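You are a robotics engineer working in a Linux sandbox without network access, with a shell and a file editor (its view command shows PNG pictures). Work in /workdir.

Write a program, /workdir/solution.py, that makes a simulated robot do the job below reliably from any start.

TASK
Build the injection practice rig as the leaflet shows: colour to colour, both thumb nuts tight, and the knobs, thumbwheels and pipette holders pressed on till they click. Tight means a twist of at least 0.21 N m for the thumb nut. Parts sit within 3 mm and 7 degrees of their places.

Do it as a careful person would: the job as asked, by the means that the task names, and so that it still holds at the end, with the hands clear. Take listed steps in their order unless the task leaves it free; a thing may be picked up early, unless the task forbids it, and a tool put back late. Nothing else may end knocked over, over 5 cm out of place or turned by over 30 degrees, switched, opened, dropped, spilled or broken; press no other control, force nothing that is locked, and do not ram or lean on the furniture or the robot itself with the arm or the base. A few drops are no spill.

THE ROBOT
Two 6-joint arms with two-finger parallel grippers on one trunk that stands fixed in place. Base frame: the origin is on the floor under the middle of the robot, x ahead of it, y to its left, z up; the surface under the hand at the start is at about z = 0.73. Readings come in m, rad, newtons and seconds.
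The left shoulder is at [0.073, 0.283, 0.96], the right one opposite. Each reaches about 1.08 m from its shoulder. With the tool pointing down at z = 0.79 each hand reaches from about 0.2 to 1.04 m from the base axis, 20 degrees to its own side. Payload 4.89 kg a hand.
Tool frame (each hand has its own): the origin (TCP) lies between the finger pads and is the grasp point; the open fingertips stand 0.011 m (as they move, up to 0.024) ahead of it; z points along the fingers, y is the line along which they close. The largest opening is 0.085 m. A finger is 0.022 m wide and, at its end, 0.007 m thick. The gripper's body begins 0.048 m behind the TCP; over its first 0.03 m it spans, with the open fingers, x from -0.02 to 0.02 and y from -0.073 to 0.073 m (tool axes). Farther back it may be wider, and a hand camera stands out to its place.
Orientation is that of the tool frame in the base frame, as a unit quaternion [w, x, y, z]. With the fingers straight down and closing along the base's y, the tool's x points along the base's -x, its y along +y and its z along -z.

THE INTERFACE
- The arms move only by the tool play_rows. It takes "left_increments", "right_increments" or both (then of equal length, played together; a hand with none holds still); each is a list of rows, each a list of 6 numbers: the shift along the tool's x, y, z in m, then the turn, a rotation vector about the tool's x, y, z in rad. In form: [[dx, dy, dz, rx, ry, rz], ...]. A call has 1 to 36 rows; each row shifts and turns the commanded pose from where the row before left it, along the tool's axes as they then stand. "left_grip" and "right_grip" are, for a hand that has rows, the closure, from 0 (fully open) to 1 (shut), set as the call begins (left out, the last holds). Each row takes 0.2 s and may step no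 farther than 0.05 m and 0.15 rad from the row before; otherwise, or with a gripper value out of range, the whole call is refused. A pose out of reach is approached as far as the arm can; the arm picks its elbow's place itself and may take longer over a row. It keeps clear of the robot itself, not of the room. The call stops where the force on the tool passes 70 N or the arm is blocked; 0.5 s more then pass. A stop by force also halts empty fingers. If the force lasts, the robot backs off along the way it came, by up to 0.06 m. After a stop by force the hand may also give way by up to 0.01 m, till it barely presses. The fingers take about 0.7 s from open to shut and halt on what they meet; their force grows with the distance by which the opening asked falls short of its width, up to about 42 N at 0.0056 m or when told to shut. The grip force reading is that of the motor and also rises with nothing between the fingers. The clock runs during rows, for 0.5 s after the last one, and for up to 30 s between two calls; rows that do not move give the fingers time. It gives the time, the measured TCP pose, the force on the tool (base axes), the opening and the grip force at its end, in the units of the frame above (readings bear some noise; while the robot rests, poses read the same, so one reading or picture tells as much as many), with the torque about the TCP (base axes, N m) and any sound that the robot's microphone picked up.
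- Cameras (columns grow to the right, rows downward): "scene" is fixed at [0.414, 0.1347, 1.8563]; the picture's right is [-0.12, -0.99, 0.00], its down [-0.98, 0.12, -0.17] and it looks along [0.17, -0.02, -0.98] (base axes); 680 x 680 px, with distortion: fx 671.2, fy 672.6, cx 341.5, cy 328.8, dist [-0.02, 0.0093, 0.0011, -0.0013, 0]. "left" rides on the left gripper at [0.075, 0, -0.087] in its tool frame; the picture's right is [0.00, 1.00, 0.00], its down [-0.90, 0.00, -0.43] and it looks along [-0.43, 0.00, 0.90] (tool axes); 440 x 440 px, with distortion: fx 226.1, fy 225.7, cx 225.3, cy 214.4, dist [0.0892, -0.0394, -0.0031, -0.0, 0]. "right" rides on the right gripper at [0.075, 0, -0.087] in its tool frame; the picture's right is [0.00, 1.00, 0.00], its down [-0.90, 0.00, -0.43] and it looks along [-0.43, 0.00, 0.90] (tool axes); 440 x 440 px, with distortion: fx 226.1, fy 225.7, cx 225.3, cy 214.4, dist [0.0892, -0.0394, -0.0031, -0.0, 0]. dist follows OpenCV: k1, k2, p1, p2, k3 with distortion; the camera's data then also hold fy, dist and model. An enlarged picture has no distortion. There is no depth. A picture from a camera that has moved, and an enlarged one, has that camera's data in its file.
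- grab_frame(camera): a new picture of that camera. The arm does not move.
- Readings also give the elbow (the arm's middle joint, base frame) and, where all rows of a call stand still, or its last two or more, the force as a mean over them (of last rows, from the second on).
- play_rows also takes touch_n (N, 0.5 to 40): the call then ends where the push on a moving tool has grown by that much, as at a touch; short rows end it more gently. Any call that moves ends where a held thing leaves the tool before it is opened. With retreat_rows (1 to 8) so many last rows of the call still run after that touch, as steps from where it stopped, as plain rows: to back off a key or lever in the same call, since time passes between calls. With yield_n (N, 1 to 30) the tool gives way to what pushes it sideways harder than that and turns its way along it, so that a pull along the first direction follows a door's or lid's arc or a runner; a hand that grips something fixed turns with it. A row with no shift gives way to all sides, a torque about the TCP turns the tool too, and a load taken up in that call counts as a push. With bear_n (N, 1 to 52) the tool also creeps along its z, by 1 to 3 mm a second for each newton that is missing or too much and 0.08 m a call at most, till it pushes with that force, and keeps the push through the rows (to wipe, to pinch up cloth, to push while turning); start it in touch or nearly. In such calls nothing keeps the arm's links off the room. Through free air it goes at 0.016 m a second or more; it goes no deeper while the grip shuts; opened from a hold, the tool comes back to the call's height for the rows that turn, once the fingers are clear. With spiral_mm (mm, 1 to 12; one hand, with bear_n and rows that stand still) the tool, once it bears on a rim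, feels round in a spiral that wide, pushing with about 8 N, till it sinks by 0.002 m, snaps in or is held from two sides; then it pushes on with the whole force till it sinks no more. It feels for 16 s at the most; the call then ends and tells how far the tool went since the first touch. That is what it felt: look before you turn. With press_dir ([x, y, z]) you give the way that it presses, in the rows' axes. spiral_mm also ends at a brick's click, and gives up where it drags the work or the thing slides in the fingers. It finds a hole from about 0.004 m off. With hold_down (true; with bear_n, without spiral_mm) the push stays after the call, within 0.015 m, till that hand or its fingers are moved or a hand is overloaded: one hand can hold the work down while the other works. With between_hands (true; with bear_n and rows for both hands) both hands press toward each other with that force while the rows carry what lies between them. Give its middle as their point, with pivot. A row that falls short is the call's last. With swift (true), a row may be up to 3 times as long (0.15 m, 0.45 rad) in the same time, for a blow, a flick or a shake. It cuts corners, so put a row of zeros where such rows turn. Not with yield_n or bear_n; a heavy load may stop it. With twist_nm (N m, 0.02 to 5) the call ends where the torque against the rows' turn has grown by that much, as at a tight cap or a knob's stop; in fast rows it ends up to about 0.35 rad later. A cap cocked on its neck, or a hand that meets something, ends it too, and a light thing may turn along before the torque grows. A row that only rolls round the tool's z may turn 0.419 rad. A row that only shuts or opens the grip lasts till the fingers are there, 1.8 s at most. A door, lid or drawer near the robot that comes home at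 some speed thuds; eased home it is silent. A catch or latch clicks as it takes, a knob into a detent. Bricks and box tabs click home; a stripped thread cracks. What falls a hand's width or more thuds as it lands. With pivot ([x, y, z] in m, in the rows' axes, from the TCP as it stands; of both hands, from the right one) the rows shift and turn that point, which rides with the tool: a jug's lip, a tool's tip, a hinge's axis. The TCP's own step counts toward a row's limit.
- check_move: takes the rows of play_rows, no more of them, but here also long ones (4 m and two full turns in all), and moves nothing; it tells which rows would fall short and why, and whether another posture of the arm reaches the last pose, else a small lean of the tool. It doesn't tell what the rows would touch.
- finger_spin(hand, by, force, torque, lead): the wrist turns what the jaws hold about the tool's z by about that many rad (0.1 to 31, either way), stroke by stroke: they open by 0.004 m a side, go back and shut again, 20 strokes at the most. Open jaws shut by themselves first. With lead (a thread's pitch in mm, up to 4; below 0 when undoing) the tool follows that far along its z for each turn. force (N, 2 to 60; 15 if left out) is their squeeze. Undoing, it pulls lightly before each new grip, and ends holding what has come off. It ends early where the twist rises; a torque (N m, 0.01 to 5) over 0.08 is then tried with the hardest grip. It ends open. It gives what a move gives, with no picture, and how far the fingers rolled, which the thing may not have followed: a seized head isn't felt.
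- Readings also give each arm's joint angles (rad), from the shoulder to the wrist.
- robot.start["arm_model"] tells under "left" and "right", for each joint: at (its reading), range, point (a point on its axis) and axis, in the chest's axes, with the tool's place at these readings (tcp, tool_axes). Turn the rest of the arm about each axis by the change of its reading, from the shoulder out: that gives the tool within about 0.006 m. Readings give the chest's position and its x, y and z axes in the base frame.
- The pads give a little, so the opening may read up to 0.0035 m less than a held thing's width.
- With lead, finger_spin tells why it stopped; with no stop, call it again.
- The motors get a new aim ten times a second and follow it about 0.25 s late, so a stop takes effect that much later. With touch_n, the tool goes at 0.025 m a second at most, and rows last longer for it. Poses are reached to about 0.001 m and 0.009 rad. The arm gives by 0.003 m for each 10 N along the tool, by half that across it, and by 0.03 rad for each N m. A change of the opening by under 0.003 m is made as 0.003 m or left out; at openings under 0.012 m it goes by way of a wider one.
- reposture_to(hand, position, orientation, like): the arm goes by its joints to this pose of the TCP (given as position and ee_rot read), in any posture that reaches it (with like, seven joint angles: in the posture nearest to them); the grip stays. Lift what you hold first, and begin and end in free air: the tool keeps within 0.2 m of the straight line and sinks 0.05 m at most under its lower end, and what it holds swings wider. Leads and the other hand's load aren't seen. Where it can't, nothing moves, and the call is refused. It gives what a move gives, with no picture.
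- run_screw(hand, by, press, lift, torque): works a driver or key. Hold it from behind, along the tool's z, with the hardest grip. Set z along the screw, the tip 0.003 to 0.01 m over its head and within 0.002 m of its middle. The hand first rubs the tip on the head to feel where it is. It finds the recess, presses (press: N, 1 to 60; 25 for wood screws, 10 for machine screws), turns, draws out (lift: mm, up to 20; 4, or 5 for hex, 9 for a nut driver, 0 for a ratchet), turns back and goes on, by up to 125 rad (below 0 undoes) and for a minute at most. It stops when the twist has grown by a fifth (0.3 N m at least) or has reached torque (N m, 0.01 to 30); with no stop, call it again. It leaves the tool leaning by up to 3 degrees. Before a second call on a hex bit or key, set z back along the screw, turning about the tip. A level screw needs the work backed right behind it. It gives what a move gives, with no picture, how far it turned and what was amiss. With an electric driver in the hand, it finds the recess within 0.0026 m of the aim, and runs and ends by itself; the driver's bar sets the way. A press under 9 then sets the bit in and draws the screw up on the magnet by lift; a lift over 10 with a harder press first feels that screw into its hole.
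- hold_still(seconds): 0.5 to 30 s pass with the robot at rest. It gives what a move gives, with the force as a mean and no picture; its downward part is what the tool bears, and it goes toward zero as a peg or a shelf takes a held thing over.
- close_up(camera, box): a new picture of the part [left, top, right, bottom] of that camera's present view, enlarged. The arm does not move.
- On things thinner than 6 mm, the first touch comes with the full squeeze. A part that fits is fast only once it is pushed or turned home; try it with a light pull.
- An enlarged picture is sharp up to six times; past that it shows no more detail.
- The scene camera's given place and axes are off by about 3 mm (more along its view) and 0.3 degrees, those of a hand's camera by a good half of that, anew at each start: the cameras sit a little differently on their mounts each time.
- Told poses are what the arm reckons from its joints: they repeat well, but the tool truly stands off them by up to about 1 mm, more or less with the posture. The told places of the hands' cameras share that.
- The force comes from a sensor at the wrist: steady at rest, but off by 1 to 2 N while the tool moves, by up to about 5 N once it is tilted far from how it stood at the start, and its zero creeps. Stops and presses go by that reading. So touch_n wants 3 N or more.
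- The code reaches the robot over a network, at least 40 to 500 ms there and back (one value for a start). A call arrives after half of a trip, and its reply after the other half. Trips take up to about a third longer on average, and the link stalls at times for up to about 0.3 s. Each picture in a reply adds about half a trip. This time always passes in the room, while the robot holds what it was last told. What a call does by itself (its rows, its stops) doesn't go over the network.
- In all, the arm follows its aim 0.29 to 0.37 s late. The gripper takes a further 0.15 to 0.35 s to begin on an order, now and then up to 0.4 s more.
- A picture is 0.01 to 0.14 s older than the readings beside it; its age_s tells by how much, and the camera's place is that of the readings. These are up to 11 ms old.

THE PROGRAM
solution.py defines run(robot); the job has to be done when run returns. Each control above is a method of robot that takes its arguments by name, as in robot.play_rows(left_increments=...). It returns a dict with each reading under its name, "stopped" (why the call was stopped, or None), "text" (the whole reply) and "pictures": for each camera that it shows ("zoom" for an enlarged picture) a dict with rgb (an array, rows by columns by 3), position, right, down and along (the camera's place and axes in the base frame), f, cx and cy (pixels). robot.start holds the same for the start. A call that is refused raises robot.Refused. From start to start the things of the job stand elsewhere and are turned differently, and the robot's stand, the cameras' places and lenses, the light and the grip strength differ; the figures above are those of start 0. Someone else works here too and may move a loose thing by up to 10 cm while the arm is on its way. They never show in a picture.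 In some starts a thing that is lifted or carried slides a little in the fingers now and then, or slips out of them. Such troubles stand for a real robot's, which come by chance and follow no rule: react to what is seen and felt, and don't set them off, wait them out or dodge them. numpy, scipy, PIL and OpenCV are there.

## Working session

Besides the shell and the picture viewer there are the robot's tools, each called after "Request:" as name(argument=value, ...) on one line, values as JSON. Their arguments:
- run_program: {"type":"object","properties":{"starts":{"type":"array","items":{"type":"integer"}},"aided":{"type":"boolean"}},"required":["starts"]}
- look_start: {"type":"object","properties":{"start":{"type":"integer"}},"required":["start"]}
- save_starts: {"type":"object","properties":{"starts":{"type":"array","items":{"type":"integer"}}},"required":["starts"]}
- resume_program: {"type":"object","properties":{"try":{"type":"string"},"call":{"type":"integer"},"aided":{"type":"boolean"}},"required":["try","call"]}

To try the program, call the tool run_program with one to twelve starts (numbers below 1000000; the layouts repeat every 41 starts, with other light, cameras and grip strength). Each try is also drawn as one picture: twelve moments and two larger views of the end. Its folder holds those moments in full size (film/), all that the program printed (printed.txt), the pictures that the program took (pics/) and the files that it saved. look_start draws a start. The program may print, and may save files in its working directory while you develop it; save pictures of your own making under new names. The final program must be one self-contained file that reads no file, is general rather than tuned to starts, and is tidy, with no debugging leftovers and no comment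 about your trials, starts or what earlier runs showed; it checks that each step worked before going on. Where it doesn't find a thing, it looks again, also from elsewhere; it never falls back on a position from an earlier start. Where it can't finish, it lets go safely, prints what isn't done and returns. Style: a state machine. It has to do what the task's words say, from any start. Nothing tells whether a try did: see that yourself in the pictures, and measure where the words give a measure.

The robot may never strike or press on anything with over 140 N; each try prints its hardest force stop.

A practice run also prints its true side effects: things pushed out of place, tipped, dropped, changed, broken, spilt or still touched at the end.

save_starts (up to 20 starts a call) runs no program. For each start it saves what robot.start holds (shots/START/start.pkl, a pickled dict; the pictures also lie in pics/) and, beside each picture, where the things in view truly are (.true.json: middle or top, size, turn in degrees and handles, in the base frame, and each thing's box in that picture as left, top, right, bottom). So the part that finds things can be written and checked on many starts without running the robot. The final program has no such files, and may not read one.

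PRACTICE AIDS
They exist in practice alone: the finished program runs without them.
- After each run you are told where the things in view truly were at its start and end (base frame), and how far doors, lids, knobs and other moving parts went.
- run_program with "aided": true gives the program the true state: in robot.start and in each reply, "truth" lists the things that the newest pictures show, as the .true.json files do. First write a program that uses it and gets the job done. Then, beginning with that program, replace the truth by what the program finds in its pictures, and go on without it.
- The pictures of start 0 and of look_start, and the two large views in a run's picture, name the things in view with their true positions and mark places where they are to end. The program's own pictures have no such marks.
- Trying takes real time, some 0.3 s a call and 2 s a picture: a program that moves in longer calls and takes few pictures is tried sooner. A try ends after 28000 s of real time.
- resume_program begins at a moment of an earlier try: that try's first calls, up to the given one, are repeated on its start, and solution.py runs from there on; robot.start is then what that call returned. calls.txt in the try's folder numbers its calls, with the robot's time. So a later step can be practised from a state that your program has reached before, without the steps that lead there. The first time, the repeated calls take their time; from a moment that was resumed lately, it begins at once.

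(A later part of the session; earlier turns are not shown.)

```bash
cd /workdir && cat src/40_arm.py src/50_room.py
```

```text
# ---------------------------------------------------------------- the arms

UPPER_ARM, FOREARM, WRIST_SIDE, WRIST_LINK, TOOL_LENGTH = 0.425, 0.392, 0.134, 0.100, 0.242
FULL_OPENING = 0.0853


def fingertip(opening):
    """How far the fingertips stand ahead of the TCP: they swing forward as they shut."""
    return np.sqrt(0.0575 ** 2 - (0.037 - (0.085 - opening) / 2) ** 2) - 0.033


@functools.lru_cache(maxsize=None)
def hand_shape(opening):
    """The gripper in the tool frame, for an opening in whole mm."""
    shape = Shape(1.6)
    tip, gap = fingertip(opening * MM) / MM, opening / 2
    for side in (1, -1):
        shape.box(-11, 11, side * gap, side * (gap + 7.5), tip - 7, tip)
        shape.box(-11, 11, side * gap, side * (gap + 13.5), tip - 38, tip - 6)
    shape.step = 3.0
    for side in (1, -1):
        shape.box(-19.5, 19.5, side * (gap - 1), side * (gap + 29), tip - 58, tip - 39)
    shape.box(-20, 20, -min(gap + 41, 72), min(gap + 41, 72), -62, -48)
    shape.box(-20, 20, -64 - gap / 5, 64 + gap / 5, -97, -62)
    shape.step = 5.0
    shape.drum(0, 0, 39, -200, -97)
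    return shape


def camera_shape():
    """The camera, its bracket and the box opposite, in the tool frame."""
    shape = Shape(3.0)
    shape.box(69, 95, -16, 16, -112, -86, -25 * DEG)
    shape.box(38, 74, -7, 7, -118, -108, -25 * DEG)
    shape.box(-51, -28, -15, 15, -119, -81)
    return shape


CAMERA = camera_shape()


def tool_pose(position, yaw, tilt=0.0):
    """A tool that points down with its camera on the side given by yaw, then tilted about its closing line."""
    return pose(*position, yaw) @ DOWN @ pitch(tilt)


def tool_angles(tool):
    yaw = np.arctan2(tool[0, 1], -tool[1, 1])
    level = pose(yaw=-yaw) @ tool
    return yaw, np.arctan2(level[0, 2], -level[2, 2])


class Arm:
    """One arm with its gripper and camera: what it can reach, where it was told to be, and what it last read."""

    def __init__(self, robot, name):
        self.robot, self.name = robot, name
        self.side = 1 if name == "left" else -1
        start = robot.start
        self.shoulder = np.array(start["chest position"]) + start["arm_model"][name]["point"][0]
        self.roll_limit = start["arm_model"][name]["range"][-1][1]
        self.read(start)
        picture = start["pictures"][name]
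        self.lens = {key: picture[key] for key in ("f", "cx", "cy", "dist")}
        self.frame_size = len(picture["rgb"])
        self.mount = inv(self.tool) @ camera_pose(picture)
        self.correction = np.eye(4)
        self.rest = tool_pose([0.42, 0.3 * self.side, 1.27], np.pi)
        self.load = None

    def read(self, reply):
        w, x, y, z = reply[self.name + "_ee_rot"]
        self.tool = pose(*reply[self.name + "_position"])
        self.tool[:3, :3] = Rotation.from_quat([x, y, z, w]).as_matrix()
        self.force = np.array(reply[self.name + "_wrist_force"])
        self.opening = reply[self.name + "_width"]
        self.stopped, self.text = reply["stopped"], reply["text"]

    def posture(self, tool, spare=0.008):
        """Elbow, the two wrist points and the roll of the last joint for a tool pose; None out of reach."""
        centre = tool[:3, 3] - TOOL_LENGTH * tool[:3, 2]
        out = centre - self.shoulder
        level = norm(out[:2])
        if level < 0.28:
            return None
        pan = np.arctan2(out[1], out[0]) + self.side * np.arcsin(WRIST_SIDE / level)
        ahead, across = np.array([np.cos(pan), np.sin(pan), 0]), np.array([-np.sin(pan), np.cos(pan), 0])
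        link = np.cross(tool[:3, 2], across)
        link /= norm(link)
        wrist = centre - WRIST_LINK * link + self.side * WRIST_SIDE * across
        span = norm(wrist - self.shoulder)
        if not 0.24 < span < UPPER_ARM + FOREARM - spare:
            return None
        rise = np.arcsin((wrist[2] - self.shoulder[2]) / span)
        rise += np.arccos((UPPER_ARM ** 2 + span ** 2 - FOREARM ** 2) / (2 * UPPER_ARM * span))
        elbow = self.shoulder + UPPER_ARM * (np.cos(rise) * ahead + [0, 0, np.sin(rise)])
        roll = np.arctan2(np.cross(-link, tool[:3, 0]) @ tool[:3, 2], -link @ tool[:3, 0])
        if abs(roll) > self.roll_limit - 7 * spare:
            return None
        return elbow, wrist, centre - WRIST_LINK * link, roll

    def course(self, start, goal, step=0.048, turn=0.14):
        """Tool poses on the straight way to the goal, turning the way round that the wrist allows."""
        ends = []
        for tool in (start, goal):
            yaw, tilt = tool_angles(tool)
            out = tool[:3, 3] - TOOL_LENGTH * tool[:3, 2] - self.shoulder
            pan = np.arctan2(out[1], out[0]) + self.side * np.arcsin(min(WRIST_SIDE / norm(out[:2]), 1))
            posture = self.posture(tool, spare=0)
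            middle = pan + np.pi - (posture[3] if posture else 0)
            yaw = middle + wrap(yaw - middle)
            rest = untwist(inv(tool_pose(tool[:3, 3], yaw, tilt)) @ tool)
            ends.append(np.r_[tool[:3, 3], yaw, tilt, rest])
        change = ends[1] - ends[0]
        count = int(max(norm(change[:3]) / step, (norm(change[3:5]) + norm(change[8:])) / turn)) + 1
        places = [ends[0] + change * (i + 1) / count for i in range(count)]
        return [tool_pose(p[:3], p[3], p[4]) @ twist(p[5:]) for p in places]

    def play(self, poses, opening=None, **options):
        """Goes through the poses; tells whether it got to the last one unhindered."""
        if opening is not None:
            options[self.name + "_grip"] = float(np.clip(1 - opening / FULL_OPENING, 0, 1))
        chain = [self.tool, *poses]
        rows = [untwist(inv(a) @ b).tolist() for a, b in zip(chain, chain[1:])]
        for first in range(0, len(rows), 36):
            options[self.name + "_increments"] = rows[first:first + 36]
            self.read(self.robot.play_rows(**options))
            if self.stopped:
                return False
        return True

    def move(self, *goals, step=0.048, **options):
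        """Goes straight from goal to goal. The arm lands best after a last row of a few mm, so each leg ends with one."""
        poses = [self.tool]
        for goal in goals:
            poses += self.course(poses[-1], goal, step)
            last = untwist(inv(poses[-2]) @ goal)
            share = 1 / max(norm(last[:3]) / 0.005, norm(last[3:]) / 0.04, 1e-9)
            if share < 0.6:
                poses.insert(-1, poses[-2] @ twist(last * (1 - share)))
            poses.append(goal)
        return self.play(poses[1:], **options)

    def lower(self, height, touch, gentle=0.006):
        """Goes straight down to this height of the TCP, slowly at first and at last; tells whether it touched something."""
        way, depths = self.tool[2, 3] - height, [0.0]
        while depths[-1] < way:
            is_slow = depths[-1] < gentle or depths[-1] > way - 0.011
            depths.append(min(depths[-1] + (0.0015 if is_slow else 0.005), way))
        return not self.play([raised(self.tool, -d) for d in depths[1:]], touch_n=touch)

    def bear(self, force, rows=2, **options):
        """Presses along the fingers without moving otherwise."""
        self.play([self.tool] * rows, bear_n=force, **options)

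    def grip(self, opening):
        self.play([self.tool], opening)

    def look(self, box=None):
        """An enlarged picture of a part of this hand's view, or of all of it."""
        box = [0, 0, self.frame_size, self.frame_size] if box is None else [int(v) for v in box]
        picture = self.robot.close_up(camera=self.name, box=box)["pictures"]["zoom"]
        return View(picture, self, [(hand_shape(round(self.opening / MM)), self.tool)])

    def look_at(self, points):
        """An enlarged picture that just holds these points, as far as the camera sees them."""
        lens, size = self.lens, self.frame_size
        seen = apply(inv(self.tool @ self.mount @ self.correction), points)
        flat = np.clip(seen[:, :2] / np.maximum(seen[:, 2:], 0.01), -1.1, 1.1)
        square = (flat ** 2).sum(1, keepdims=True)
        pixels = flat * (1 + lens["dist"][0] * square + lens["dist"][1] * square ** 2) * lens["f"]
        pixels = np.clip(pixels + (lens["cx"], lens["cy"]), 0, size)
        low, high = pixels.min(0), pixels.max(0)
        side = int(np.clip((high - low).max(), size / 6 + 1, size))
        corner = np.clip((low + high - side) / 2, 0, size - side).astype(int)
        return self.look([*corner, *(corner + side)])


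# ---------------------------------------------------------------- the room and the free space in it

LEFT_WALL, BACK_WALL = 0.822, 0.82
AMPLE = 0.03


class Thing:
    def __init__(self, kind, frame):
        self.kind, self.frame = kind, frame
        self.seated = False

    def surroundings(self, margin):
        """Points round the thing, for framing a picture of it."""
        skin = self.kind.shape.skin
        return apply(self.frame, list(itertools.product(*zip(skin.min(0) - margin, skin.max(0) + margin))))


class Room:
    """Where everything stands, and how near a pose of an arm comes to it."""

    def __init__(self, bench, leaflet):
        self.bench, self.leaflet = bench, leaflet
        self.things = []

    def blockers(self, but=()):
        return [(t.kind.shape, t.frame) for t in self.things if t not in but]

    def to_fixtures(self, points):
        inside = apply(inv(self.bench), points)
        walls = min(LEFT_WALL - inside[:, 1].max(), BACK_WALL - inside[:, 0].max())
        return min(walls - 0.004, LEAFLET.shape.distance(apply(inv(self.leaflet), points)), inside[:, 2].min() + 0.01)

    def to_things(self, points, but=()):
        least = AMPLE
        points = points[points[:, 2] < BENCH_Z + 0.16]
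        for thing in self.things:
            near = points[norm(points[:, :2] - thing.frame[:2, 3], axis=1) < thing.kind.shape.radius + least]
            if len(near) and thing not in but:
                least = min(least, thing.kind.shape.distance(apply(inv(thing.frame), near)))
        return least

    def clearance(self, arm, tool, opening, but=(), load=None):
        """The least gap round an arm at this pose, up to AMPLE; below zero if it hits something or does not reach."""
        posture = arm.posture(tool)
        if posture is None:
            return -1.0
        joints = [*posture[:3], tool[:3, 3] - TOOL_LENGTH * tool[:3, 2]]
        links = np.vstack([np.linspace(a, b, 4) for a, b in zip(joints, joints[1:])])
        least = min(self.to_fixtures(links) - 0.06, links[:, 2].min() - BENCH_Z - 0.15)
        if least < 0:
            return least
        skin = [hand_shape(round(opening / MM)).skin, CAMERA.skin] + ([] if load is None else [load])
        points = apply(tool, np.vstack(skin))
        return min(least, self.to_fixtures(points), self.to_things(points, but))

    def route(self, arm, goal, opening, but=(), load=None):
        """Corners of a low, free way from where the arm is to the goal; None if there is none."""
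        start = arm.tool
        hub = np.array([0.55, 0.2 * arm.side, 0])
        ends = [(end[:3, 3], min(self.clearance(arm, end, opening, but, load), 0.018) - 0.004) for end in (start, goal)]

        def is_free(a, b):
            for tool in arm.course(a, b, 0.025, 0.2):
                need = min(0.014, *(gap + 0.1 * norm(tool[:3, 3] - end) for end, gap in ends))
                if self.clearance(arm, tool, opening, but, load) < max(need, -0.02):
                    return False
            return True

        def away(end, height, pull):
            way = (hub - end[:3, 3]) * (1, 1, 0)
            return pose(*(way * min(pull / (norm(way) + 1e-6), 1) + (0, 0, max(height - end[2, 3], 0)))) @ end

        if is_free(start, goal):
            return [goal]
        low = min(start[2, 3], goal[2, 3])
        for pull in (0, 0.06, 0.15, 0.4):
            for height in low + np.array([0.03, 0.06, 0.09, 0.12, 0.16, 0.22, 0.3]):
                for before, after in dict.fromkeys([(pull, 0), (0, pull), (pull, pull)]):
                    corners = [start, away(start, height, before), away(goal, height, after), goal]
                    if all(is_free(corners[i], corners[i + 1]) for i in (1, 0, 2)):
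                        return [b for a, b in zip(corners, corners[1:]) if not np.allclose(a, b)]
        return None

    def viewpoint(self, arm, target, distance, yaw, keep_yaw=0.3):
        """A free pose that points the tool at the target, as upright and as near this yaw as can be."""
        choices = itertools.product(np.arange(-180, 180, 20) * DEG, np.arange(-45, 46, 7.5) * DEG)
        for turn, tilt in sorted(choices, key=lambda c: keep_yaw * abs(c[0]) + abs(c[1])):
            tool = tool_pose(target, yaw + turn, tilt) @ pose(z=-distance)
            if self.clearance(arm, tool, FULL_OPENING) > 0.02:
                return tool
        return None


def grasp_pose(kind, yaw, tilt, height, shift=0.0, skew=0.0):
    """The tool round a thing, in the thing's frame, with the lower corner of its fingertips at this height."""
    tool = tool_pose([0, 0, 0], yaw + skew, tilt)
    corner = np.array([-0.011 * np.sign(tilt), 0, fingertip(kind.widths[yaw])])
    middle = apply(tool, corner * (min(0.7, 2 * abs(tilt)), 1, 1))
    tool[:3, 3] = shift * np.cos(yaw) - middle[0], shift * np.sin(yaw) - middle[1], height - apply(tool, corner)[2]
    return tool
```

```bash
cd /workdir && cat src/60_job.py
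```

```text
# ---------------------------------------------------------------- the job

class Step:
    """One part of the leaflet: its kind, the step that it stands on (None for the base) and its place on that."""

    def __init__(self, kind, side, support, x, y, z, yaw=0.0):
        self.kind, self.side, self.support = kind, side, support
        self.place = pose(x * MM, y * MM, z * MM, yaw)
        self.thing = None
        self.name = kind.name + (f" on the {side} side" if side else "")


def leaflet_steps():
    insert = Step(INSERT, None, None, 0, 30, 19)
    rows = []
    for colour, s in SIDES.items():
        outward = 0 if s > 0 else np.pi
        coarse = Step(COARSE[colour], colour, None, 131 * s, 13, 29)
        gold = Step(GOLD, colour, None, 119 * s, 30, 69, outward)
        barrel = Step(BARREL[colour], colour, None, 70 * s, -42, 15.5)
        rows.append([Step(RISER, colour, None, 130 * s, 30, 15, outward), coarse,
                     Step(FINE, colour, None, 130 * s, 30, 51, outward), gold,
                     Step(NUT, colour, None, 140 * s, 30, 81), Step(KNOB, colour, coarse, 9 * s, -19, 22),
                     Step(HOLDER[colour], colour, gold, -33, 0, 12, np.pi), barrel,
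                     Step(WHEEL, colour, barrel, 0, 0, 46)])
    return [insert, Step(DISH, None, insert, 0, 0, 10), *itertools.chain(*zip(*rows))]


class Grasp:
    """A way to take a thing: the arm, the tool in the thing's frame, the jaws' opening on the way in, and what they will hold."""

    def __init__(self, arm, tool, width, opening):
        self.arm, self.tool, self.width, self.opening = arm, tool, width, min(opening, FULL_OPENING)
        self.spot = None


class Trouble(Exception):
    """Something that the job cannot get past."""


ON_BENCH = (3, 3, 0.01, 0.01, 0.01, 10)
HOVER = 0.05


class Job:
    """The state machine. Each state is a method that does one thing, checks it, and returns the next state."""

    def __init__(self, robot):
        self.robot = robot
        self.arms = [Arm(robot, "left"), Arm(robot, "right")]
        self.arm = self.room = self.base = self.step = self.thing = self.grasp = self.held = None
        self.steps = leaflet_steps()
        self.tries = collections.Counter()

    def run(self, state=None):
        state = state or self.look_round
        while state:
            try:
                state = state()
            except Trouble as trouble:
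                print("stopping:", trouble)
                state = None

    # ------------------------------------------------------------ helpers

    def use(self, arm):
        """Makes this the working arm, with the other one out of its way."""
        for other in self.arms:
            if other is not arm and norm(other.tool[:3, 3] - other.rest[:3, 3]) > 0.02:
                self.arm = other
                self.travel(other.rest)
        self.arm = arm

    def travel(self, goal, opening=None):
        arm = self.arm
        load = None if self.held is None else apply(self.held, self.thing.kind.shape.skin)
        but = () if self.held is None else (self.thing,)
        corners = self.room.route(arm, goal, max(opening or 0, arm.opening), but, load)
        if corners is None:
            raise Trouble("no free way")
        return arm.move(*corners, opening=opening)

    def seat(self, step):
        support = step.support
        if support is None:
            return self.base.frame @ step.place
        return (support.thing.frame if support.thing and support.thing.seated else self.seat(support)) @ step.place

    def candidates(self, kind, views, middle, half, count, yaws=None, layers=None, but=()):
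        """Poses of a kind near a place, each fitted to the views and with its merit, best first."""
        layers = {} if layers is None else layers
        key = round(middle[2] + kind.face, 4), kind.cell
        if key not in layers:
            layers[key] = Layer(views, (*middle[:2], key[0]), half, kind.cell)
        blockers = self.room.blockers(but)
        found = []
        for frame, _ in layers[key].search(kind, count, yaws):
            for flip in {RISER: (0, np.pi), FINE: (0, np.pi), DISH: (-0.35, 0, 0.35)}.get(kind, (0,)):
                fitted = fit(views, kind.shape, frame @ pose(yaw=flip), ON_BENCH, np.array([2, 1.2, 0.7, 0.5]) * kind.cell / 0.0015, blockers)
                edges, colours, _ = agreement(views, kind.shape, fitted, blockers, 0.4 * kind.cell / MM)
                found.append((edges * min(0.4 + 1.5 * colours, 1), fitted))
        return sorted(found, key=lambda f: -f[0])

    # ------------------------------------------------------------ states: taking stock

    def look_round(self):
        """Finds the bench, and with it the walls, and the leaflet, before anything moves."""
        size = len(self.robot.start["pictures"]["scene"]["rgb"])
        views = [View(self.robot.close_up(camera="scene", box=[0, 0, size, size])["pictures"]["zoom"])]
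        views += [arm.look() for arm in self.arms]
        frame = Layer(views, (0.55, 0.15, BENCH_Z), 0.8, BENCH.cell).search(BENCH, 1, np.arange(-20, 20, 0.7) * DEG)[0][0]
        bench = fit(views, BENCH.shape, frame, (10, 10, 0.1, 0.01, 0.01, 1), (10, 6, 4, 4))
        layer = Layer(views, apply(bench, [0.58, 0.37, LEAFLET.face]), 0.15, LEAFLET.cell)
        lines = layer.search(LEAFLET, 8, yaw_of(bench) + np.arange(-18, 18, 0.7) * DEG)
        frames = [fit(views, LEAFLET.shape, frame @ pose(y=slide), (5, 20, 0.1, 0.01, 0.01, 1), (12, 6, 4, 4))
                  for frame, _ in lines for slide in (-0.016, 0, 0.016)]
        self.room = Room(bench, max(frames, key=lambda f: agreement(views, LEAFLET.shape, f, reach=4)[0]))
        return self.survey

    def survey(self):
        room, views = self.room, []
        for arm, y in zip(self.arms[::-1], (0.14, 0.58)):
            self.use(arm)
            for x in (0.18, 0.54):
                self.travel(room.viewpoint(arm, apply(room.bench, [x, y, 0]), 0.33, np.pi))
                for dx, dy in itertools.product((-0.09, 0.09), (-0.11, 0.11)):
                    tile = [(x + dx + i, y + dy + j, 0.01) for i in (-0.125, 0.125) for j in (-0.135, 0.135)]
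                    views.append(arm.look_at(apply(room.bench, tile)))
        middle = apply(room.bench, [0.36, 0.36, 0])
        self.base = Thing(BASE, self.candidates(BASE, views, middle, 0.42, 2)[0][1])
        for arm in self.arms:
            self.use(arm)
            close = []
            for yaw in (110, 180, 250):
                self.travel(room.viewpoint(arm, apply(self.base.frame, [0, 0, 0.015]), 0.21, yaw * DEG, 3))
                close.append(arm.look_at(self.base.surroundings(0)))
            self.base.frame = calibrate(arm, close, BASE.shape, self.base.frame)
            views += close
        room.leaflet = fit(views, LEAFLET.shape, room.leaflet, (5, 8, 0.1, 0.01, 0.01, 1), (8, 5, 3, 2))
        room.things.append(self.base)
        rack = Thing(RACK, self.candidates(RACK, views, middle, 0.42, 4)[0][1])
        room.things.append(rack)
        ends = [rack.frame @ pose(yaw=flip) @ pose(-0.097, 0, 0.06) for flip in (0, np.pi)]
        for kind in HOLDER.values():
            found = []
            for end in ends:
                for frame, _ in Layer(views, apply(end, [0, 0, kind.face]), 0.04, kind.cell).search(kind, 2, yaw_of(end) + np.arange(-15, 16, 5) * DEG):
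                    frame = fit(views, kind.shape, frame @ pitch(5 * DEG), (3, 3, 2, 1, 3, 5), (2.5, 1.5, 1, 0.7))
                    edges, colours, _ = agreement(views, kind.shape, frame)
                    found.append((edges * colours, frame))
            room.things.append(Thing(kind, max(found, key=lambda f: f[0])[1]))
        wanted = collections.Counter(step.kind for step in self.steps if step.kind not in HOLDER.values())
        layers, found = {}, []
        for kind, count in wanted.items():
            found += [(merit, kind, frame) for merit, frame in self.candidates(kind, views, middle, 0.46, count + 4, layers=layers)]
        for merit, kind, frame in sorted(found, key=lambda f: -f[0]):
            skin = apply(frame, kind.shape.skin)
            if wanted[kind] and merit > 0.4 and room.to_things(0.7 * skin + 0.3 * skin.mean(0)) > 0 and room.to_fixtures(skin) > 0:
                wanted[kind] -= 1
                room.things.append(Thing(kind, frame))
        self.trace('survey', found=found, missing=[k.name for k in +wanted])
        return self.next_step

    # ------------------------------------------------------------ states: one part

    def next_step(self):
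        self.step = next((s for s in self.steps if not (s.thing and s.thing.seated)), None)
        if self.step is None:
            return self.finish
        loose = [t for t in self.room.things if t.kind is self.step.kind and not t.seated]
        if not loose:
            raise Trouble("missing " + self.step.name)
        self.thing = self.step.thing = min(loose, key=lambda t: SIDES.get(self.step.side, 0) * t.frame[1, 3])
        self.tries.clear()
        return self.plan

    def seat_tools(self, arm, held, opening):
        """The ways in which the held part can stand on its seat, each with its merit and the part's turn there; best first."""
        kind, seat = self.step.kind, self.seat(self.step)
        but = [self.thing] + ([self.base] if self.step.support is None and kind.depth > 0.02 else [])
        ways = []
        for turn in np.arange(0, 360, 30) * DEG if kind.is_round else (0,):
            tool = seat @ pose(yaw=turn) @ inv(held)
            gap = min(self.room.clearance(arm, raised(tool, h), opening, [*but, *self.supports()]) for h in (0, kind.depth + HOVER))
            if gap > 0.002:
                ways.append((min(gap, 0.012) / 0.012 - 0.1 * abs(arm.posture(tool)[3]), turn))
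        return sorted(ways, reverse=True)

    def supports(self):
        """What the fingers are meant to come close to when the part goes on."""
        if self.step.kind in (INSERT, DISH):
            return [self.base, self.steps[0].thing]
        return [s.thing for s in self.steps if s.thing and s.side == self.step.side and s.kind is GOLD and self.step.kind is not KNOB] + (
            [self.step.support.thing] if self.step.support else [])

    def grasp_gap(self, grasp, frame):
        return min(self.room.clearance(grasp.arm, raised(frame @ grasp.tool, h), grasp.opening, [self.thing]) for h in (0, HOVER))

    def direct_grasp(self, frame):
        """The best upright grasp with which the part can go straight to its seat."""
        kind, best = self.step.kind, (-np.inf, None)
        tilts = (0,)
        for arm, (yaw, width), tilt in itertools.product(self.arms, kind.widths.items(), tilts):
            grasp = Grasp(arm, grasp_pose(kind, yaw, tilt, kind.grip), width, width + 0.014)
            gap = self.grasp_gap(grasp, frame)
            if gap > 0.003:
                merit = min(gap, 0.012) / 0.012 + 0.3 * (arm is self.arm) - 10 * width - 0.1 * abs(arm.posture(frame @ grasp.tool)[3])
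                if merit + 1 > best[0]:
                    ways = self.seat_tools(arm, inv(grasp.tool), width + 0.008)
                    if ways and merit + ways[0][0] > best[0]:
                        best = merit + ways[0][0], grasp
        return best[1]

    def staging_grasp(self):
        """A grasp, tilted if need be, and a free spot to which it can bring the part within easy reach."""
        kind, frame = self.step.kind, self.thing.frame
        height = kind.grip if kind.face > 0.04 else 0.002
        skews, shifts = ((0,), (0,)) if kind.is_round else (np.array([0, -10, 10, -20, 20]) * DEG, (0, -0.01, 0.01))
        choices = itertools.product(self.arms, kind.widths, np.arange(-20, 56, 5) * DEG, shifts, skews, (0.014, 0.007))
        priced = sorted(((abs(c[2]) + 15 * abs(c[3]) + 3 * abs(c[4]) + 20 * (0.014 - c[5]) + 2 * kind.widths[c[1]], i, c)
                         for i, c in enumerate(choices)))
        ranked = []
        for cost, i, (arm, yaw, tilt, shift, skew, room) in priced:
            if ranked and 1 - cost < max(ranked)[0] - 0.2:
                break
            width = kind.widths[yaw] / np.cos(skew) + 0.022 * abs(np.tan(skew))
            grasp = Grasp(arm, grasp_pose(kind, yaw, tilt, height, shift, skew), width, width + room)
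            gap = self.grasp_gap(grasp, frame)
            if gap > 0.0005 and width + 0.006 < FULL_OPENING:
                ranked.append((min(gap, 0.008) / 0.008 - cost, -i, grasp))
        for _, _, grasp in sorted(ranked, reverse=True)[:6]:
            grasp.spot = self.free_spot(grasp)
            if grasp.spot is not None:
                return grasp
        return None

    def free_spot(self, grasp):
        """The nearest clear place on the bench where this grasp can set the part down and an upright one can take it."""
        kind, frame = self.step.kind, self.thing.frame
        places = [apply(self.room.bench, (x, y, 0)) for x in np.arange(0.07, 0.5, 0.03) for y in np.arange(0.04, 0.64, 0.03)]
        ring = np.array(around(kind.shape.radius / MM, 5, 16) + [(0, 0, 5)]) * MM
        for room in (0.025, 0.012):
            for place in sorted(places, key=lambda p: norm(p[:2] - frame[:2, 3]))[:None]:
                if self.room.to_things(ring + place, [self.thing]) > room:
                    for turn in (0, 0.7, -0.7):
                        spot = pose(*place, yaw_of(frame) + turn)
                        if self.grasp_gap(grasp, spot) > 0.006 and all(
                                self.direct_grasp(pose(*slack) @ spot) for slack in ((0.008, 0.008), (0.008, -0.008))):
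                            return spot
        return None

    def plan(self):
        self.grasp = self.direct_grasp(self.thing.frame) or self.staging_grasp()
        if self.grasp is None:
            raise Trouble("no way to take the " + self.step.name)
        return self.approach

    def approach(self):
        thing, grasp, kind = self.thing, self.grasp, self.step.kind
        self.use(grasp.arm)
        self.travel(raised(thing.frame @ grasp.tool, HOVER), grasp.opening)
        views = [self.arm.look_at(thing.surroundings(0.012))]
        if kind in HOLDER.values():
            frame = fit(views, kind.shape, thing.frame, (2, 2, 1, 1, 2, 3), (2, 1.2, 0.7, 0.5))
            found = [(agreement(views, kind.shape, frame)[0], frame)]
        else:
            found = self.candidates(kind, views, (*thing.frame[:2, 3], BENCH_Z), kind.shape.radius + 0.015, 2, but=[thing])
        self.trace('approach', views=views, found=found)
        if not found or found[0][0] < 0.35:
            return self.search
        frame = found[0][1]
        if kind.is_round:
            turn = wrap(yaw_of(thing.frame) - yaw_of(frame))
            frame = frame @ pose(yaw=np.round(turn / kind.turn) * kind.turn if kind.turn else turn)
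        turned = abs(wrap(yaw_of(frame) - yaw_of(thing.frame)))
        moved, thing.frame = apart(frame, thing.frame), frame
        return self.plan if moved > 0.006 or turned > 0.15 else self.take

    def take(self):
        arm, grasp = self.arm, self.grasp
        tool = self.thing.frame @ grasp.tool
        arm.move(raised(tool, self.step.kind.face + 0.004 - self.step.kind.grip))
        if arm.lower(tool[2, 3], 6):
            raise Trouble("touched on the way down")
        arm.grip(grasp.width - 0.004 if self.step.kind is DISH else 0)
        self.held = inv(grasp.tool)
        self.trace('gripped')
        arm.move(raised(tool, 0.03), step=0.015)
        if not self.holds():
            return self.search
        return self.carry if grasp.spot is None else self.set_down

    def holds(self):
        """Whether the part is still between the fingers."""
        arm = self.arm
        self.thing.frame = arm.tool @ self.held
        if "left the tool" in (arm.stopped or "") or arm.opening < self.grasp.width - 0.005:
            self.held = None
        return self.held is not None

    def search(self):
        thing, kind, room, arm = self.thing, self.step.kind, self.room, self.arm
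        self.tries["search"] += 1
        if self.tries["search"] > 4:
            raise Trouble("cannot find the " + self.step.name)
        middle = np.array([*thing.frame[:2, 3], BENCH_Z])
        room.things.remove(thing)
        self.travel(room.viewpoint(arm, middle, 0.2, tool_angles(arm.tool)[0]), FULL_OPENING)
        views = [arm.look_at(middle + [(dx + i, dy + j, 0.01) for i in (-0.09, 0.09) for j in (-0.09, 0.09)])
                 for dx, dy in itertools.product((-0.07, 0.07), repeat=2)]
        found = [(merit, frame) for merit, frame in self.candidates(kind, views, middle, 0.18, 5)
                 if room.to_things(apply(frame, 0.7 * kind.shape.skin + 0.3 * kind.shape.skin.mean(0))) > 0]
        room.things.append(thing)
        self.trace('search', views=views, found=found)
        if not found or found[0][0] < 0.6:
            raise Trouble("cannot find the " + self.step.name)
        thing.frame = found[0][1]
        return self.plan

    def in_hand(self, views):
        kind = self.step.kind
        frame = fit(views, kind.shape, self.arm.tool @ self.held, (1.5, 0.5, 0.7, 0.5, 2, 0.5), (2, 1.2, 0.7, 0.5, 0.4),
                    axes=self.arm.tool)
        merit = agreement(views, kind.shape, frame)[0]
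        self.trace('in hand', views=views, found=[(merit, frame)], shift=untwist(inv(self.arm.tool) @ frame @ inv(self.held)))
        self.held = inv(self.arm.tool) @ frame
        self.thing.frame = frame

    def set_down(self):
        arm, grasp = self.arm, self.grasp
        tool = grasp.spot @ grasp.tool
        self.travel(raised(tool, 0.02))
        if not self.holds():
            return self.search
        arm.lower(tool[2, 3] - 0.002, 4)
        arm.grip(grasp.opening)
        self.thing.frame, self.held = grasp.spot, None
        arm.move(raised(tool, HOVER))
        return self.plan

    def carry(self):
        ways = self.seat_tools(self.arm, self.held, self.grasp.width + 0.008)
        self.turn = ways[0][1]
        self.travel(raised(self.seat(self.step) @ pose(yaw=self.turn) @ inv(self.held), self.step.kind.depth + 0.03))
        return self.align if self.holds() else self.search

    def shift_base(self, frame):
        change = frame @ inv(self.base.frame)
        for thing in self.room.things:
            if thing.seated or thing is self.base:
                thing.frame = change @ thing.frame

    def align(self):
        arm, step, kind = self.arm, self.step, self.step.kind
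        self.thing.frame = arm.tool @ self.held
        mouth = Thing(kind, raised(self.seat(step), kind.depth - kind.face))
        views = [arm.look_at(self.base.surroundings(0)),
                 arm.look_at(np.vstack([self.thing.surroundings(0.004), mouth.surroundings(0)]))]
        self.in_hand(views[1:])
        blockers = self.room.blockers([self.base])
        frame = fit(views, BASE.shape, self.base.frame, (2, 2, 0.7, 0.1, 0.1, 0.7), (3, 2, 1, 0.7, 0.5), blockers)
        self.trace('base', views=views, shape=BASE.shape, blockers=blockers, found=[(agreement(views, BASE.shape, frame, blockers)[0], frame)], shift=untwist(inv(self.base.frame) @ frame))
        self.shift_base(frame)
        if step.support:
            support = step.support.thing
            blockers = self.room.blockers([support])
            frame = fit(views, support.kind.shape, support.frame, (0.7, 0.7, 0.2, 0.3, 0.3, 1.5), (1.5, 1, 0.7, 0.5), blockers)
            self.trace('support', views=views[1:], shape=support.kind.shape, blockers=blockers, found=[(agreement(views, support.kind.shape, frame, blockers)[0], frame)], shift=untwist(inv(support.frame) @ frame))
            support.frame = frame
        return self.insert

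    def insert(self):
        arm, kind = self.arm, self.step.kind
        seat = self.seat(self.step)
        tool = pose(*seat[:3, 3], yaw_of(seat) + self.turn) @ inv(self.held)
        arm.move(raised(tool, kind.depth + 0.004))
        self.trace('above', shift=untwist(inv(raised(tool, kind.depth + 0.004)) @ arm.tool))
        touched = arm.lower(tool[2, 3] - 0.003, 3.5, 0.022)
        short = arm.tool[2, 3] - tool[2, 3]
        self.trace('lowered', touched=touched, short=short * 1000, force=arm.force, shift=untwist(inv(tool) @ arm.tool))
        for _ in range(3):
            if short > (0.002 if kind.fix == "set" else kind.depth - 0.0015):
                arm.bear(8, spiral_mm=2.5)
                short = arm.tool[2, 3] - tool[2, 3]
                self.trace('spiral', short=short * 1000, force=arm.force, shift=untwist(inv(tool) @ arm.tool), why=arm.stopped)
        if not self.holds():
            return self.search
        if kind.fix == "press":
            return self.press
        if kind.fix == "screw":
            return self.screw
        if short > 0.002:
            self.tries["insert"] += 1
            if self.tries["insert"] > 2:
                raise Trouble("stuck")
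            arm.move(raised(tool, kind.depth + 0.03), step=0.02)
            return self.align
        return self.release

    def press(self):
        arm = self.arm
        z = arm.tool[2, 3]
        for force in (20, 35, 50):
            arm.play([arm.tool] * 6, bear_n=force)
            self.trace('pressed', force=arm.force, sank=(z - arm.tool[2, 3]) * 1000, text=arm.text.split('chest axes')[1][50:])
            if 'click' in arm.text:
                break
        return self.release

    def screw(self):
        arm = self.arm
        z = arm.tool[2, 3]
        for _ in range(3):
            arm.read(self.robot.finger_spin(hand=arm.name, by=25, force=20, torque=0.3, lead=1.5))
            self.trace('spun', force=arm.force, sank=(z - arm.tool[2, 3]) * 1000, text=arm.text.split('chest axes')[1][50:])
            if arm.stopped:
                break
        return self.release

    def release(self):
        arm = self.arm
        arm.grip(self.grasp.width + 0.008)
        self.thing.frame, self.held = self.seat(self.step), None
        arm.move(raised(arm.tool, HOVER), step=0.02)
        return self.verify

    def verify(self):
        thing, kind = self.thing, self.step.kind
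        views = [self.arm.look_at(thing.surroundings(0.008))]
        blockers = self.room.blockers([thing])
        frame = fit(views, kind.shape, thing.frame, (1, 1, 1.5, 1, 1, 2), (2, 1.2, 0.7, 0.5), blockers)
        self.trace('verify', views=views, blockers=blockers, found=[(agreement(views, kind.shape, frame, blockers)[0], frame)], shift=untwist(inv(thing.frame) @ frame))
        thing.frame, thing.seated = frame, True
        return self.next_step

    def finish(self):
        self.use(None)
        return None


def run(robot):
    Job(robot).run()
```

```bash
cd /workdir && cat dev/t_drop.py dev/dropdata.py dev/core.py dev/hook.py dev/resume.py dev/x_drop.py build.sh; ls runs; ls runs/017_start5 runs/014_start4 | head -60
```

```text
import sys; sys.path.insert(0,'/workdir/dev')
UPTO='50'; exec(open('/workdir/dev/core.py').read())
import dropdata,types
KINDS={k.name:k for v in list(globals().values()) for k in (v.values() if isinstance(v,dict) and v is not globals() else [v]) if isinstance(k,Kind)}
def mk(s): return View(s['pic'],types.SimpleNamespace(correction=s['corr']),[(hand_shape(round(s['opening']/MM)),s['tool'])])
def sphere(kind):
    out=[]
    for t in np.arange(0,181,15)*DEG:
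        n=1 if kind.is_round else max(1,4*round(6*np.sin(t)))
        out+=[np.array([np.sin(t)*np.cos(a),np.sin(t)*np.sin(a),np.cos(t)]) for a in np.arange(n)*2*np.pi/n]
    return out
def merit(views,shape,frame,bl,reach=0.7):
    e,c,n=agreement(views,shape,frame,bl,reach); return e*min(0.4+1.5*c,1)*n/(n+20)
def locate(kind,views,middle,half,known):
    shape=kind.shape; t0=time.time()
    pile=Pile(views,shape,middle,half,known); t1=time.time()
    found=pile.search(sphere(kind),count=2); t2=time.time()
    kept=[]
    for s,f in found:
        c=apply(f,shape.middle); near=[g for g,d,_ in kept if norm(c-d)<0.012]
        if len(near)<5 and all((f[:3,2]@g[:3,2] if kind.is_round else np.abs(np.diag(f[:3,:3].T@g[:3,:3])).min())<0.93 for g in near): kept.append((f,c,s))
        if len(kept)>=30: break
    def refine(f,re):
        c=apply(f,shape.middle); bl=[(s,g) for s,g in known if norm(g[:2,3]-c[:2])<s.radius+0.06]
        f=fit(views,shape,f,(3,3,3,10,10,10),re,bl,axes=pose(*c)); return merit(views,shape,f,bl),f
    res=sorted([(*refine(f,(3.5,2.5,2,1.3,1,0.8)),i,s) for i,(f,c,s) in enumerate(kept)],key=lambda r:-r[0])
    res+=[(*refine(r[1]@about(shape.middle,twist([0,0,0,*(np.pi*a)])),(3,2,1.3,1,0.8)),r[2],r[3]) for r in res[:3] for a in np.eye(3)]
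    return sorted(res,key=lambda r:-r[0]),(t1-t0,t2-t1,time.time()-t2)
if __name__=='__main__':
    D=dropdata.load(); sel=sys.argv[1:]
    try: P=pickle.load(open('/workdir/tmp/dropposes.pkl','rb'))
    except Exception: P={}
    ims=[]
    for d in D:
        if sel and not any(d['id']==s or (s.endswith('.') and d['id'].startswith(s)) for s in sel): continue
        kind=KINDS[d['kind']]; st,i=d['id'].split('.')
        known=[(KINDS[n].shape,f) for n,f,tag in d['state'] if tag is None]+[(KINDS[P[k][0]].shape,P[k][1]) for k in (f'{st}.{j}' for j in range(int(i))) if k in P and P[k][2]>0.62]
        views=[mk(s) for s in d['shots']]
        res,tm=locate(kind,views,d['p'],0.12,known)
        m,f,rank,s=res[0]; c=apply(f,kind.shape.middle); P[d['id']]=(kind.name,f,m)
        other=next((r for r in res if norm(apply(r[1],kind.shape.middle)-c)>0.025),(0,)); alt=next((r for r in res if r[1][:3,2]@f[:3,2]<0.9),(0,))
        w=d['where']
        print(f"{d['id']:6}{kind.name[:14]:15} m {m:.2f} rank {rank} s {s:.2f} other {other[0]:.2f} alt {alt[0]:.2f} z {(c[2]-BENCH_Z)*1000:.0f} lean {lean_of(f)/DEG:.0f}",f"true {w['tilt']} err {norm(c-w['centre'])*1000:.0f}" if w else '',np.round(tm,1),flush=True)
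        v=max(views,key=lambda v:agreement([v],kind.shape,f)[2]); im=overlay(v,[(kind.shape,f)],880); p=v.project(c[None])[0][0]*2
        im=cv2.getRectSubPix(im,(320,320),tuple(np.clip(p,0,879).tolist())); cv2.putText(im,f"{d['id']} {m:.2f}",(3,14),0,0.5,(0,255,255),1); ims.append(im)
    pickle.dump(P,open('/workdir/tmp/dropposes.pkl','wb')); sheet(ims,min(6,len(ims)))
import pickle,glob
def load():
    out=[]
    for s in (5,7,9,11):
        for i,d in enumerate(pickle.load(open(f'/workdir/runs/017_start{s}/drops.pkl','rb'))):
            d['id']=f'{s}.{i}'; out.append(d)
    return out
import sys,pickle,glob,time
for _f in sorted(glob.glob('/workdir/src/*.py')):
    if _f.split('/')[-1][:2] <= globals().get('UPTO','45'): exec(compile(open(_f).read(),_f,'exec'))
def overlay(view,items,size=660,blockers=()):
    im=cv2.resize(np.clip(view.image,0,255).astype(np.uint8)[:,:,::-1],(size,size),interpolation=cv2.INTER_CUBIC); k=size/view.size
    for shape,frame in items:
        s=view.edges(shape,frame,0.0006,blockers)
        if s:
            for p,c in zip(view.project(s[0])[0],s[3]):
                q=(p+0.5)*k-0.5
                cv2.circle(im,tuple((q*16).astype(int).tolist()),16,(0,255,0) if c>0.4 else (255,0,255),-1,cv2.LINE_AA,4)
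    return im
def sheet(ims,cols,name='/workdir/tmp/a.png'):
    ims=list(ims)
    while len(ims)%cols: ims.append(ims[0]*0)
    cv2.imwrite(name,np.vstack([np.hstack(ims[i:i+cols]) for i in range(0,len(ims),cols)]))
def undist(p):
    K=np.array([[p['f'],0,p['cx']],[0,p['fy'],p['cy']],[0,0,1]]); K2=K.copy();K2[1,1]=K[0,0]
    q=dict(p); q['rgb']=cv2.undistort(p['rgb'],K,np.array(p['dist'],float),None,K2); return q
def toolof(s,h):
    w,x,y,z=s[h+'_ee_rot']; T=pose(*s[h+'_position']); T[:3,:3]=Rotation.from_quat([x,y,z,w]).as_matrix(); return T
def truth_of(n):
    import json
    out={}
    for f in glob.glob(f'/workdir/shots/{n}/pics/*.true.json'):
        j=json.load(open(f)); j=j if isinstance(j,list) else j.get('things',j)
        for t in j: out[(t['name'],tuple(t['centre']))]=t
    return sorted(out.values(),key=lambda t:t['name']!='injection rig base')


import pickle, time, traceback, os
_LOG = open('trace.txt', 'w'); _CALLS = open('moves.txt', 'w'); _N = [0, 0]; _T0 = time.time()
def _fmt(v):
    if isinstance(v, np.ndarray): return '[' + ' '.join(f'{x:.2f}' for x in v.ravel()) + ']'
    if isinstance(v, float): return f'{v:.2f}'
    return str(v).replace('\n', ' | ')
def _overlay(view, shape, frame, blockers, size=440):
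    im = cv2.resize(np.clip(view.image, 0, 255).astype(np.uint8)[:, :, ::-1], (size, size)); k = size / view.size
    s = view.edges(shape, frame, 0.0006, blockers) if frame is not None else None
    if s:
        for p, c in zip(view.project(s[0])[0], s[3]):
            cv2.circle(im, tuple((((p + 0.5) * k - 0.5) * 16).astype(int).tolist()), 14, (0, 255, 0) if c > 0.4 else (255, 0, 255), -1, cv2.LINE_AA, 4)
    return im
def _trace(self, tag, views=(), found=None, shape=None, blockers=(), shift=None, **k):
    _N[0] += 1
    out = f'  {_N[0]:3d} {tag}'
    if tag == 'survey':
        out += ' ' + ' '.join(f'{kd.name[:9]}:' + ','.join(f'{m:.2f}'[2:] for m, k2, f in found if k2 is kd and m > 0.45) for kd in dict.fromkeys(f[1] for f in found))
        out += '\n      ' + '; '.join(f'{t.kind.name[:9]} {t.frame[0,3]*1000:.0f} {t.frame[1,3]*1000:.0f} {yaw_of(t.frame)/DEG:.0f}' for t in self.room.things)
        out += '\n      ' + ' '.join(_fmt(untwist(a.correction) / np.repeat([MM, DEG], 3)) for a in self.arms)
    elif found is not None: out += ' merit ' + ' '.join(f'{f[0]:.2f}' for f in found[:3])
    if shift is not None: out += ' shift ' + _fmt(shift / np.repeat([MM, DEG], 3))
    if tag == 'gripped': out += f' {self.arm.name} width {self.arm.opening*1000:.1f} of {self.grasp.width*1000:.0f} angles {_fmt(np.array(tool_angles(self.arm.tool))/DEG)} force {self.arm.force}'
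    out += ''.join(f' {a}={_fmt(b)}' for a, b in k.items())
    print(out, file=_LOG, flush=True)
    for i, v in enumerate(views):
        im = _overlay(v, shape or self.step.kind.shape, found[0][1] if found else None, blockers)
        cv2.putText(im, f'{_N[0]} {tag}', (3, 14), 0, 0.5, (0, 255, 255), 1)
        cv2.imwrite(f't{_N[0]:03d}_{i}.jpg', im, [cv2.IMWRITE_JPEG_QUALITY, 90])
Job.trace = _trace
class _Spy:
    def __init__(s, robot): s.__dict__.update(r=robot, start=robot.start, Refused=robot.Refused, t=0.0)
    def __getattr__(s, name):
        def call(**k):
            r = getattr(s.r, name)(**k); _N[1] += 1; s.__dict__['t'] = r.get('t', s.t)
            if name == 'play_rows' and os.environ.get('X', '1'):
                h = 'left' if 'left_increments' in k else 'right'; print(_N[1], h, len(k[h + '_increments']), {a: b for a, b in k.items() if 'incr' not in a}, r[h + '_position'], r[h + '_ee_rot'], r[h + '_wrist_force'], r[h + '_width'], r['t'], r['stopped'], file=_CALLS, flush=True)
            snd = [l for l in r['text'].split('\n') if 'sound' in l or 'heard' in l]
            if snd or (r.get('stopped') and 'as much as was asked' not in r['stopped']): print(f'      !! call {_N[1]} {name}: {r.get("stopped")} {snd}', file=_LOG, flush=True)
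            return r
        return call
import io, zlib, base64
_KINDS = {k.name: k for v in list(globals().values()) for k in (v.values() if isinstance(v, dict) and v is not globals() else [v]) if isinstance(k, Kind)}
class _P(pickle.Pickler):
    def persistent_id(s, o):
        if isinstance(o, Kind): return 'kind', o.name
        if isinstance(o, _Spy): return 'robot', 0
        if isinstance(o, type) and o.__name__ in ('Job', 'Arm', 'Thing', 'Room', 'Step', 'Grasp'): return 'cls', o.__name__
def _load(data, robot):
    class U(pickle.Unpickler):
        def persistent_load(s, p): return {'kind': lambda: _KINDS[p[1]], 'robot': lambda: robot, 'cls': lambda: globals()[p[1]]}[p[0]]()
    return U(io.BytesIO(zlib.decompress(data))).load()
_STATES = open('states.txt', 'w')
def _wrap(name):
    f = getattr(Job, name)
    def g(self):
        b = io.BytesIO(); _P(b).dump(self)
        print(_N[1], name, (self.step.name if self.step else '-').replace(' ', '_'), base64.b64encode(zlib.compress(b.getvalue())).decode(), file=_STATES, flush=True)
        if name == 'next_step':
            nxt = next((s.name for s in self.steps if not (s.thing and s.thing.seated)), None)
            print(f'== call {_N[1]} t={self.robot.t:.0f} cpu={time.process_time():.0f} real={time.time()-_T0:.0f}', nxt, file=_LOG, flush=True)
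            if _STOP and nxt and _STOP in nxt: return None
        return f(self)
    g.__name__ = name; setattr(Job, name, g)
for _n in _STATE_NAMES if '_STATE_NAMES' in globals() else 'survey next_step plan approach take search set_down carry align insert press screw release verify finish'.split(): _wrap(_n)
_RESUME = None; _STOP = None; _PATCH = None
def run(robot):
    try:
        spy = _Spy(robot)
        if _RESUME:
            _N[1] = _RESUME[0]; job = _load(base64.b64decode(_RESUME[2]), spy)
            fresh = {s.name: s for s in leaflet_steps()}
            for s in job.steps: s.place = fresh[s.name].place
            if _PATCH: _PATCH(job)
            job.run(getattr(job, _RESUME[1]))
        else: Job(spy).run()
    except Exception:
        traceback.print_exc(file=_LOG); print(traceback.format_exc()[-600:])
    _LOG.flush()
"""resume.py RUNPREFIX STATE STEPSUBSTR [nth] [stop=...] [extra.py]: builds solution.py resuming there; prints try and call"""
import sys,glob,os,subprocess
d=sorted(glob.glob('/workdir/runs/'+sys.argv[1]+'*'))[0]
rows=[l.split() for l in open(d+'/states.txt')]
rest=sys.argv[4:]; nth=[int(a) for a in rest if a.lstrip('-').isdigit()]
hits=[r for r in rows if r[1]==sys.argv[2] and sys.argv[3] in r[2]]
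r=hits[nth[0] if nth else 0]
txt=f'\n_RESUME = ({r[0]}, {r[1]!r}, {r[3]!r})\n'
for a in rest:
    if a.startswith('stop='): txt+=f'_STOP = {a[5:]!r}\n'
    if a.endswith('.py'): txt+=open(a).read()
open('/workdir/tmp/resume_part.py','w').write(txt)
subprocess.run(['/workdir/build.sh','dev/hook.py','tmp/resume_part.py'])
print(os.path.basename(d),'call',r[0],r[1],r[2],len(hits),'hits')


import pickle, traceback
Job.trace = lambda *a, **k: None
def run(robot):
    try: go(robot)
    except Exception: print(traceback.format_exc()[-500:])

def go(robot):
    last = {}
    class Spy:
        start, Refused = robot.start, robot.Refused
        def __getattr__(s, n):
            def call(**k):
                last['r'] = getattr(robot, n)(**k); return last['r']
            return call
    job = Job(Spy()); job.look_round(); job.survey(); room = job.room
    rng = np.random.default_rng(int(abs(job.base.frame[0, 3]) * 1e3))
    data = []; log = open('drops.txt', 'w')
    things = [t for t in room.things if t.kind not in (BASE, RACK)]
    rng.shuffle(things)
    def shot(arm, pts):
        arm.look_at(pts); r = last['r']
        return dict(pic={k: v for k, v in r['pictures']['zoom'].items()}, tool=arm.tool.copy(), opening=arm.opening, corr=arm.correction.copy(), truth=r.get('truth'))
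    for thing in things:
        try:
            kind = thing.kind
            job.step = next(s for s in job.steps if s.kind is kind); job.thing = thing; job.held = None
            job.seat_tools = lambda *a: [(1, 0)]
            job.grasp = job.direct_grasp(thing.frame)
            if job.grasp is None: continue
            nxt = job.approach()
            if nxt.__name__ != 'take': continue
            before = last['r'].get('truth')
            if job.take().__name__ != 'carry': room.things.remove(thing); continue
            arm = job.arm
            for _ in range(60):
                u = rng.random()
                if u < 0.5: p = apply(job.base.frame, [rng.uniform(-0.18, 0.18), rng.uniform(-0.085, 0.085), 0])
                else: p = apply(room.bench, [rng.uniform(0.15, 0.42), rng.uniform(0.1, 0.62), 0])
                tilt = 0 if rng.random() < 0.35 else rng.choice([-40, 55, 65]) * DEG
                yaw = tool_angles(arm.tool)[0] + rng.uniform(-0.5, 0.5); a = rng.uniform(0, 6.3); way = np.array([np.cos(a), np.sin(a), 0])
                load = apply(job.held, kind.shape.skin); goal = None
                for h in np.arange(0.045, 0.17, 0.015):
                    g = tool_pose(p + (0, 0, h), yaw, tilt)
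                    if all(room.clearance(arm, pose(*(way * d)) @ g, FULL_OPENING, [thing], load) > 0.018 for d in (-0.08, -0.04, 0, 0.04)):
                        goal = g; break
                if goal is not None and room.route(arm, pose(*(way * -0.08)) @ goal, arm.opening, [thing], load): break
            job.travel(pose(*(way * -0.08)) @ goal)
            arm.play([pose(*(way * d)) @ goal for d in (-0.05, -0.02, 0.01, 0.04)], FULL_OPENING)
            job.held = None; room.things.remove(thing)
            state = [(t.kind.name, t.frame.copy(), getattr(t, 'tag', None)) for t in room.things]
            yaw = tool_angles(arm.tool)[0]; shots = []; close = []; where = None
            for dx, dy in ((0.06, 0), (-0.1, 0.12), (-0.1, -0.12)):
                v = room.viewpoint(arm, p + apply(pose(yaw=yaw), [dx, dy, 0]), 0.2, yaw)
                if v is None: continue
                job.travel(v)
                shots.append(shot(arm, p + [(i, j, 0.02) for i in (-0.11, 0.11) for j in (-0.11, 0.11)]))
                tr = shots[-1]['truth']; tr = tr if isinstance(tr, list) else tr['things']
                word = {'thumb nut': 'nut', 'fine drive': 'fine', 'gold arm': 'gold'}.get(kind.name, kind.name.split()[-1] if kind.name.split()[-1] != 'drive' else 'coarse')
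                mine = [t for t in tr if word in t['name'] and (kind.name.split()[0] not in SIDES or kind.name.split()[0] in t['name']) and not (word == 'holder' and 'gold' in t['name'])
                        and all(norm(np.array(t['centre'][:2]) - o.frame[:2, 3]) > 0.006 for o in room.things if o.kind is kind)]
                if mine and where is None: where = min(mine, key=lambda t: norm(np.array(t['centre'][:2]) - p[:2]))
                if where: close.append(shot(arm, np.array(where['centre']) + [(i, j, 0) for i in (-1, 1) for j in (-1, 1)] * np.array(min(kind.shape.radius, 0.05) + 0.008)))
            print(len(data), kind.name, round(tilt / DEG), np.round(p, 3), where and (where['centre'], where['tilt']), file=log, flush=True)
            data.append(dict(kind=kind.name, p=p, state=state, shots=shots, close=close, where=where, bench=room.bench, leaflet=room.leaflet, arm=arm.name))
            pickle.dump(data, open('drops.pkl', 'wb'))
            if where:
                t = Thing(kind, pose(*(np.array(where['centre']) - (0, 0, kind.face / 2)), where['yaw'] * DEG)); t.tag = len(data) - 1; room.things.append(t)
        except Trouble as e:
            print('trouble', e, file=log, flush=True)
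            if job.held is not None: job.arm.grip(FULL_OPENING); job.held = None
            job.arm.move(raised(job.arm.tool, 0.08))
#!/bin/bash
cd /workdir; cat src/*.py "$@" > solution.py; python -m py_compile solution.py
002_start0
004_start5
005_start5
006_start5
006_start8
007_start0
007_start1
007_start10
007_start12
007_start13
007_start14
007_start16
007_start19
007_start21
007_start22
007_start3
007_start5
008_start0
008_start12
008_start17
009_start1
010_start1
011_start1
011_start4
012_start1
013_start1
014_start1
014_start4
015_start0
015_start1
015_start2
015_start3
015_start5
015_start7
016_start0
016_start1
016_start2
016_start3
017_start11
017_start5
017_start7
017_start9
runs/014_start4:
calls.txt
film.png
moves.txt
printed.txt
solution.py
states.txt
t002_0.jpg
t004_0.jpg
t006_0.jpg
t007_0.jpg
t007_1.jpg
t010_0.jpg
t011_0.jpg
t013_0.jpg
t014_0.jpg
t014_1.jpg
t015_0.jpg
t018_0.jpg
t019_0.jpg
t021_0.jpg
t023_0.jpg
t024_0.jpg
t024_1.jpg
t028_0.jpg
t029_0.jpg
t031_0.jpg
t032_0.jpg
t032_1.jpg
t036_0.jpg
t037_0.jpg
t039_0.jpg
t040_0.jpg
t040_1.jpg
t044_0.jpg
t045_0.jpg
t047_0.jpg
t048_0.jpg
t048_1.jpg
t052_0.jpg
t053_0.jpg
t055_0.jpg
t056_0.jpg
t056_1.jpg
t059_0.jpg
t060_0.jpg
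t062_0.jpg
t063_0.jpg
t063_1.jpg
t067_0.jpg
t068_0.jpg
t070_0.jpg
t071_0.jpg
t071_1.jpg
t074_0.jpg
t075_0.jpg
t077_0.jpg
t078_0.jpg
t078_1.jpg
t081_0.jpg
```

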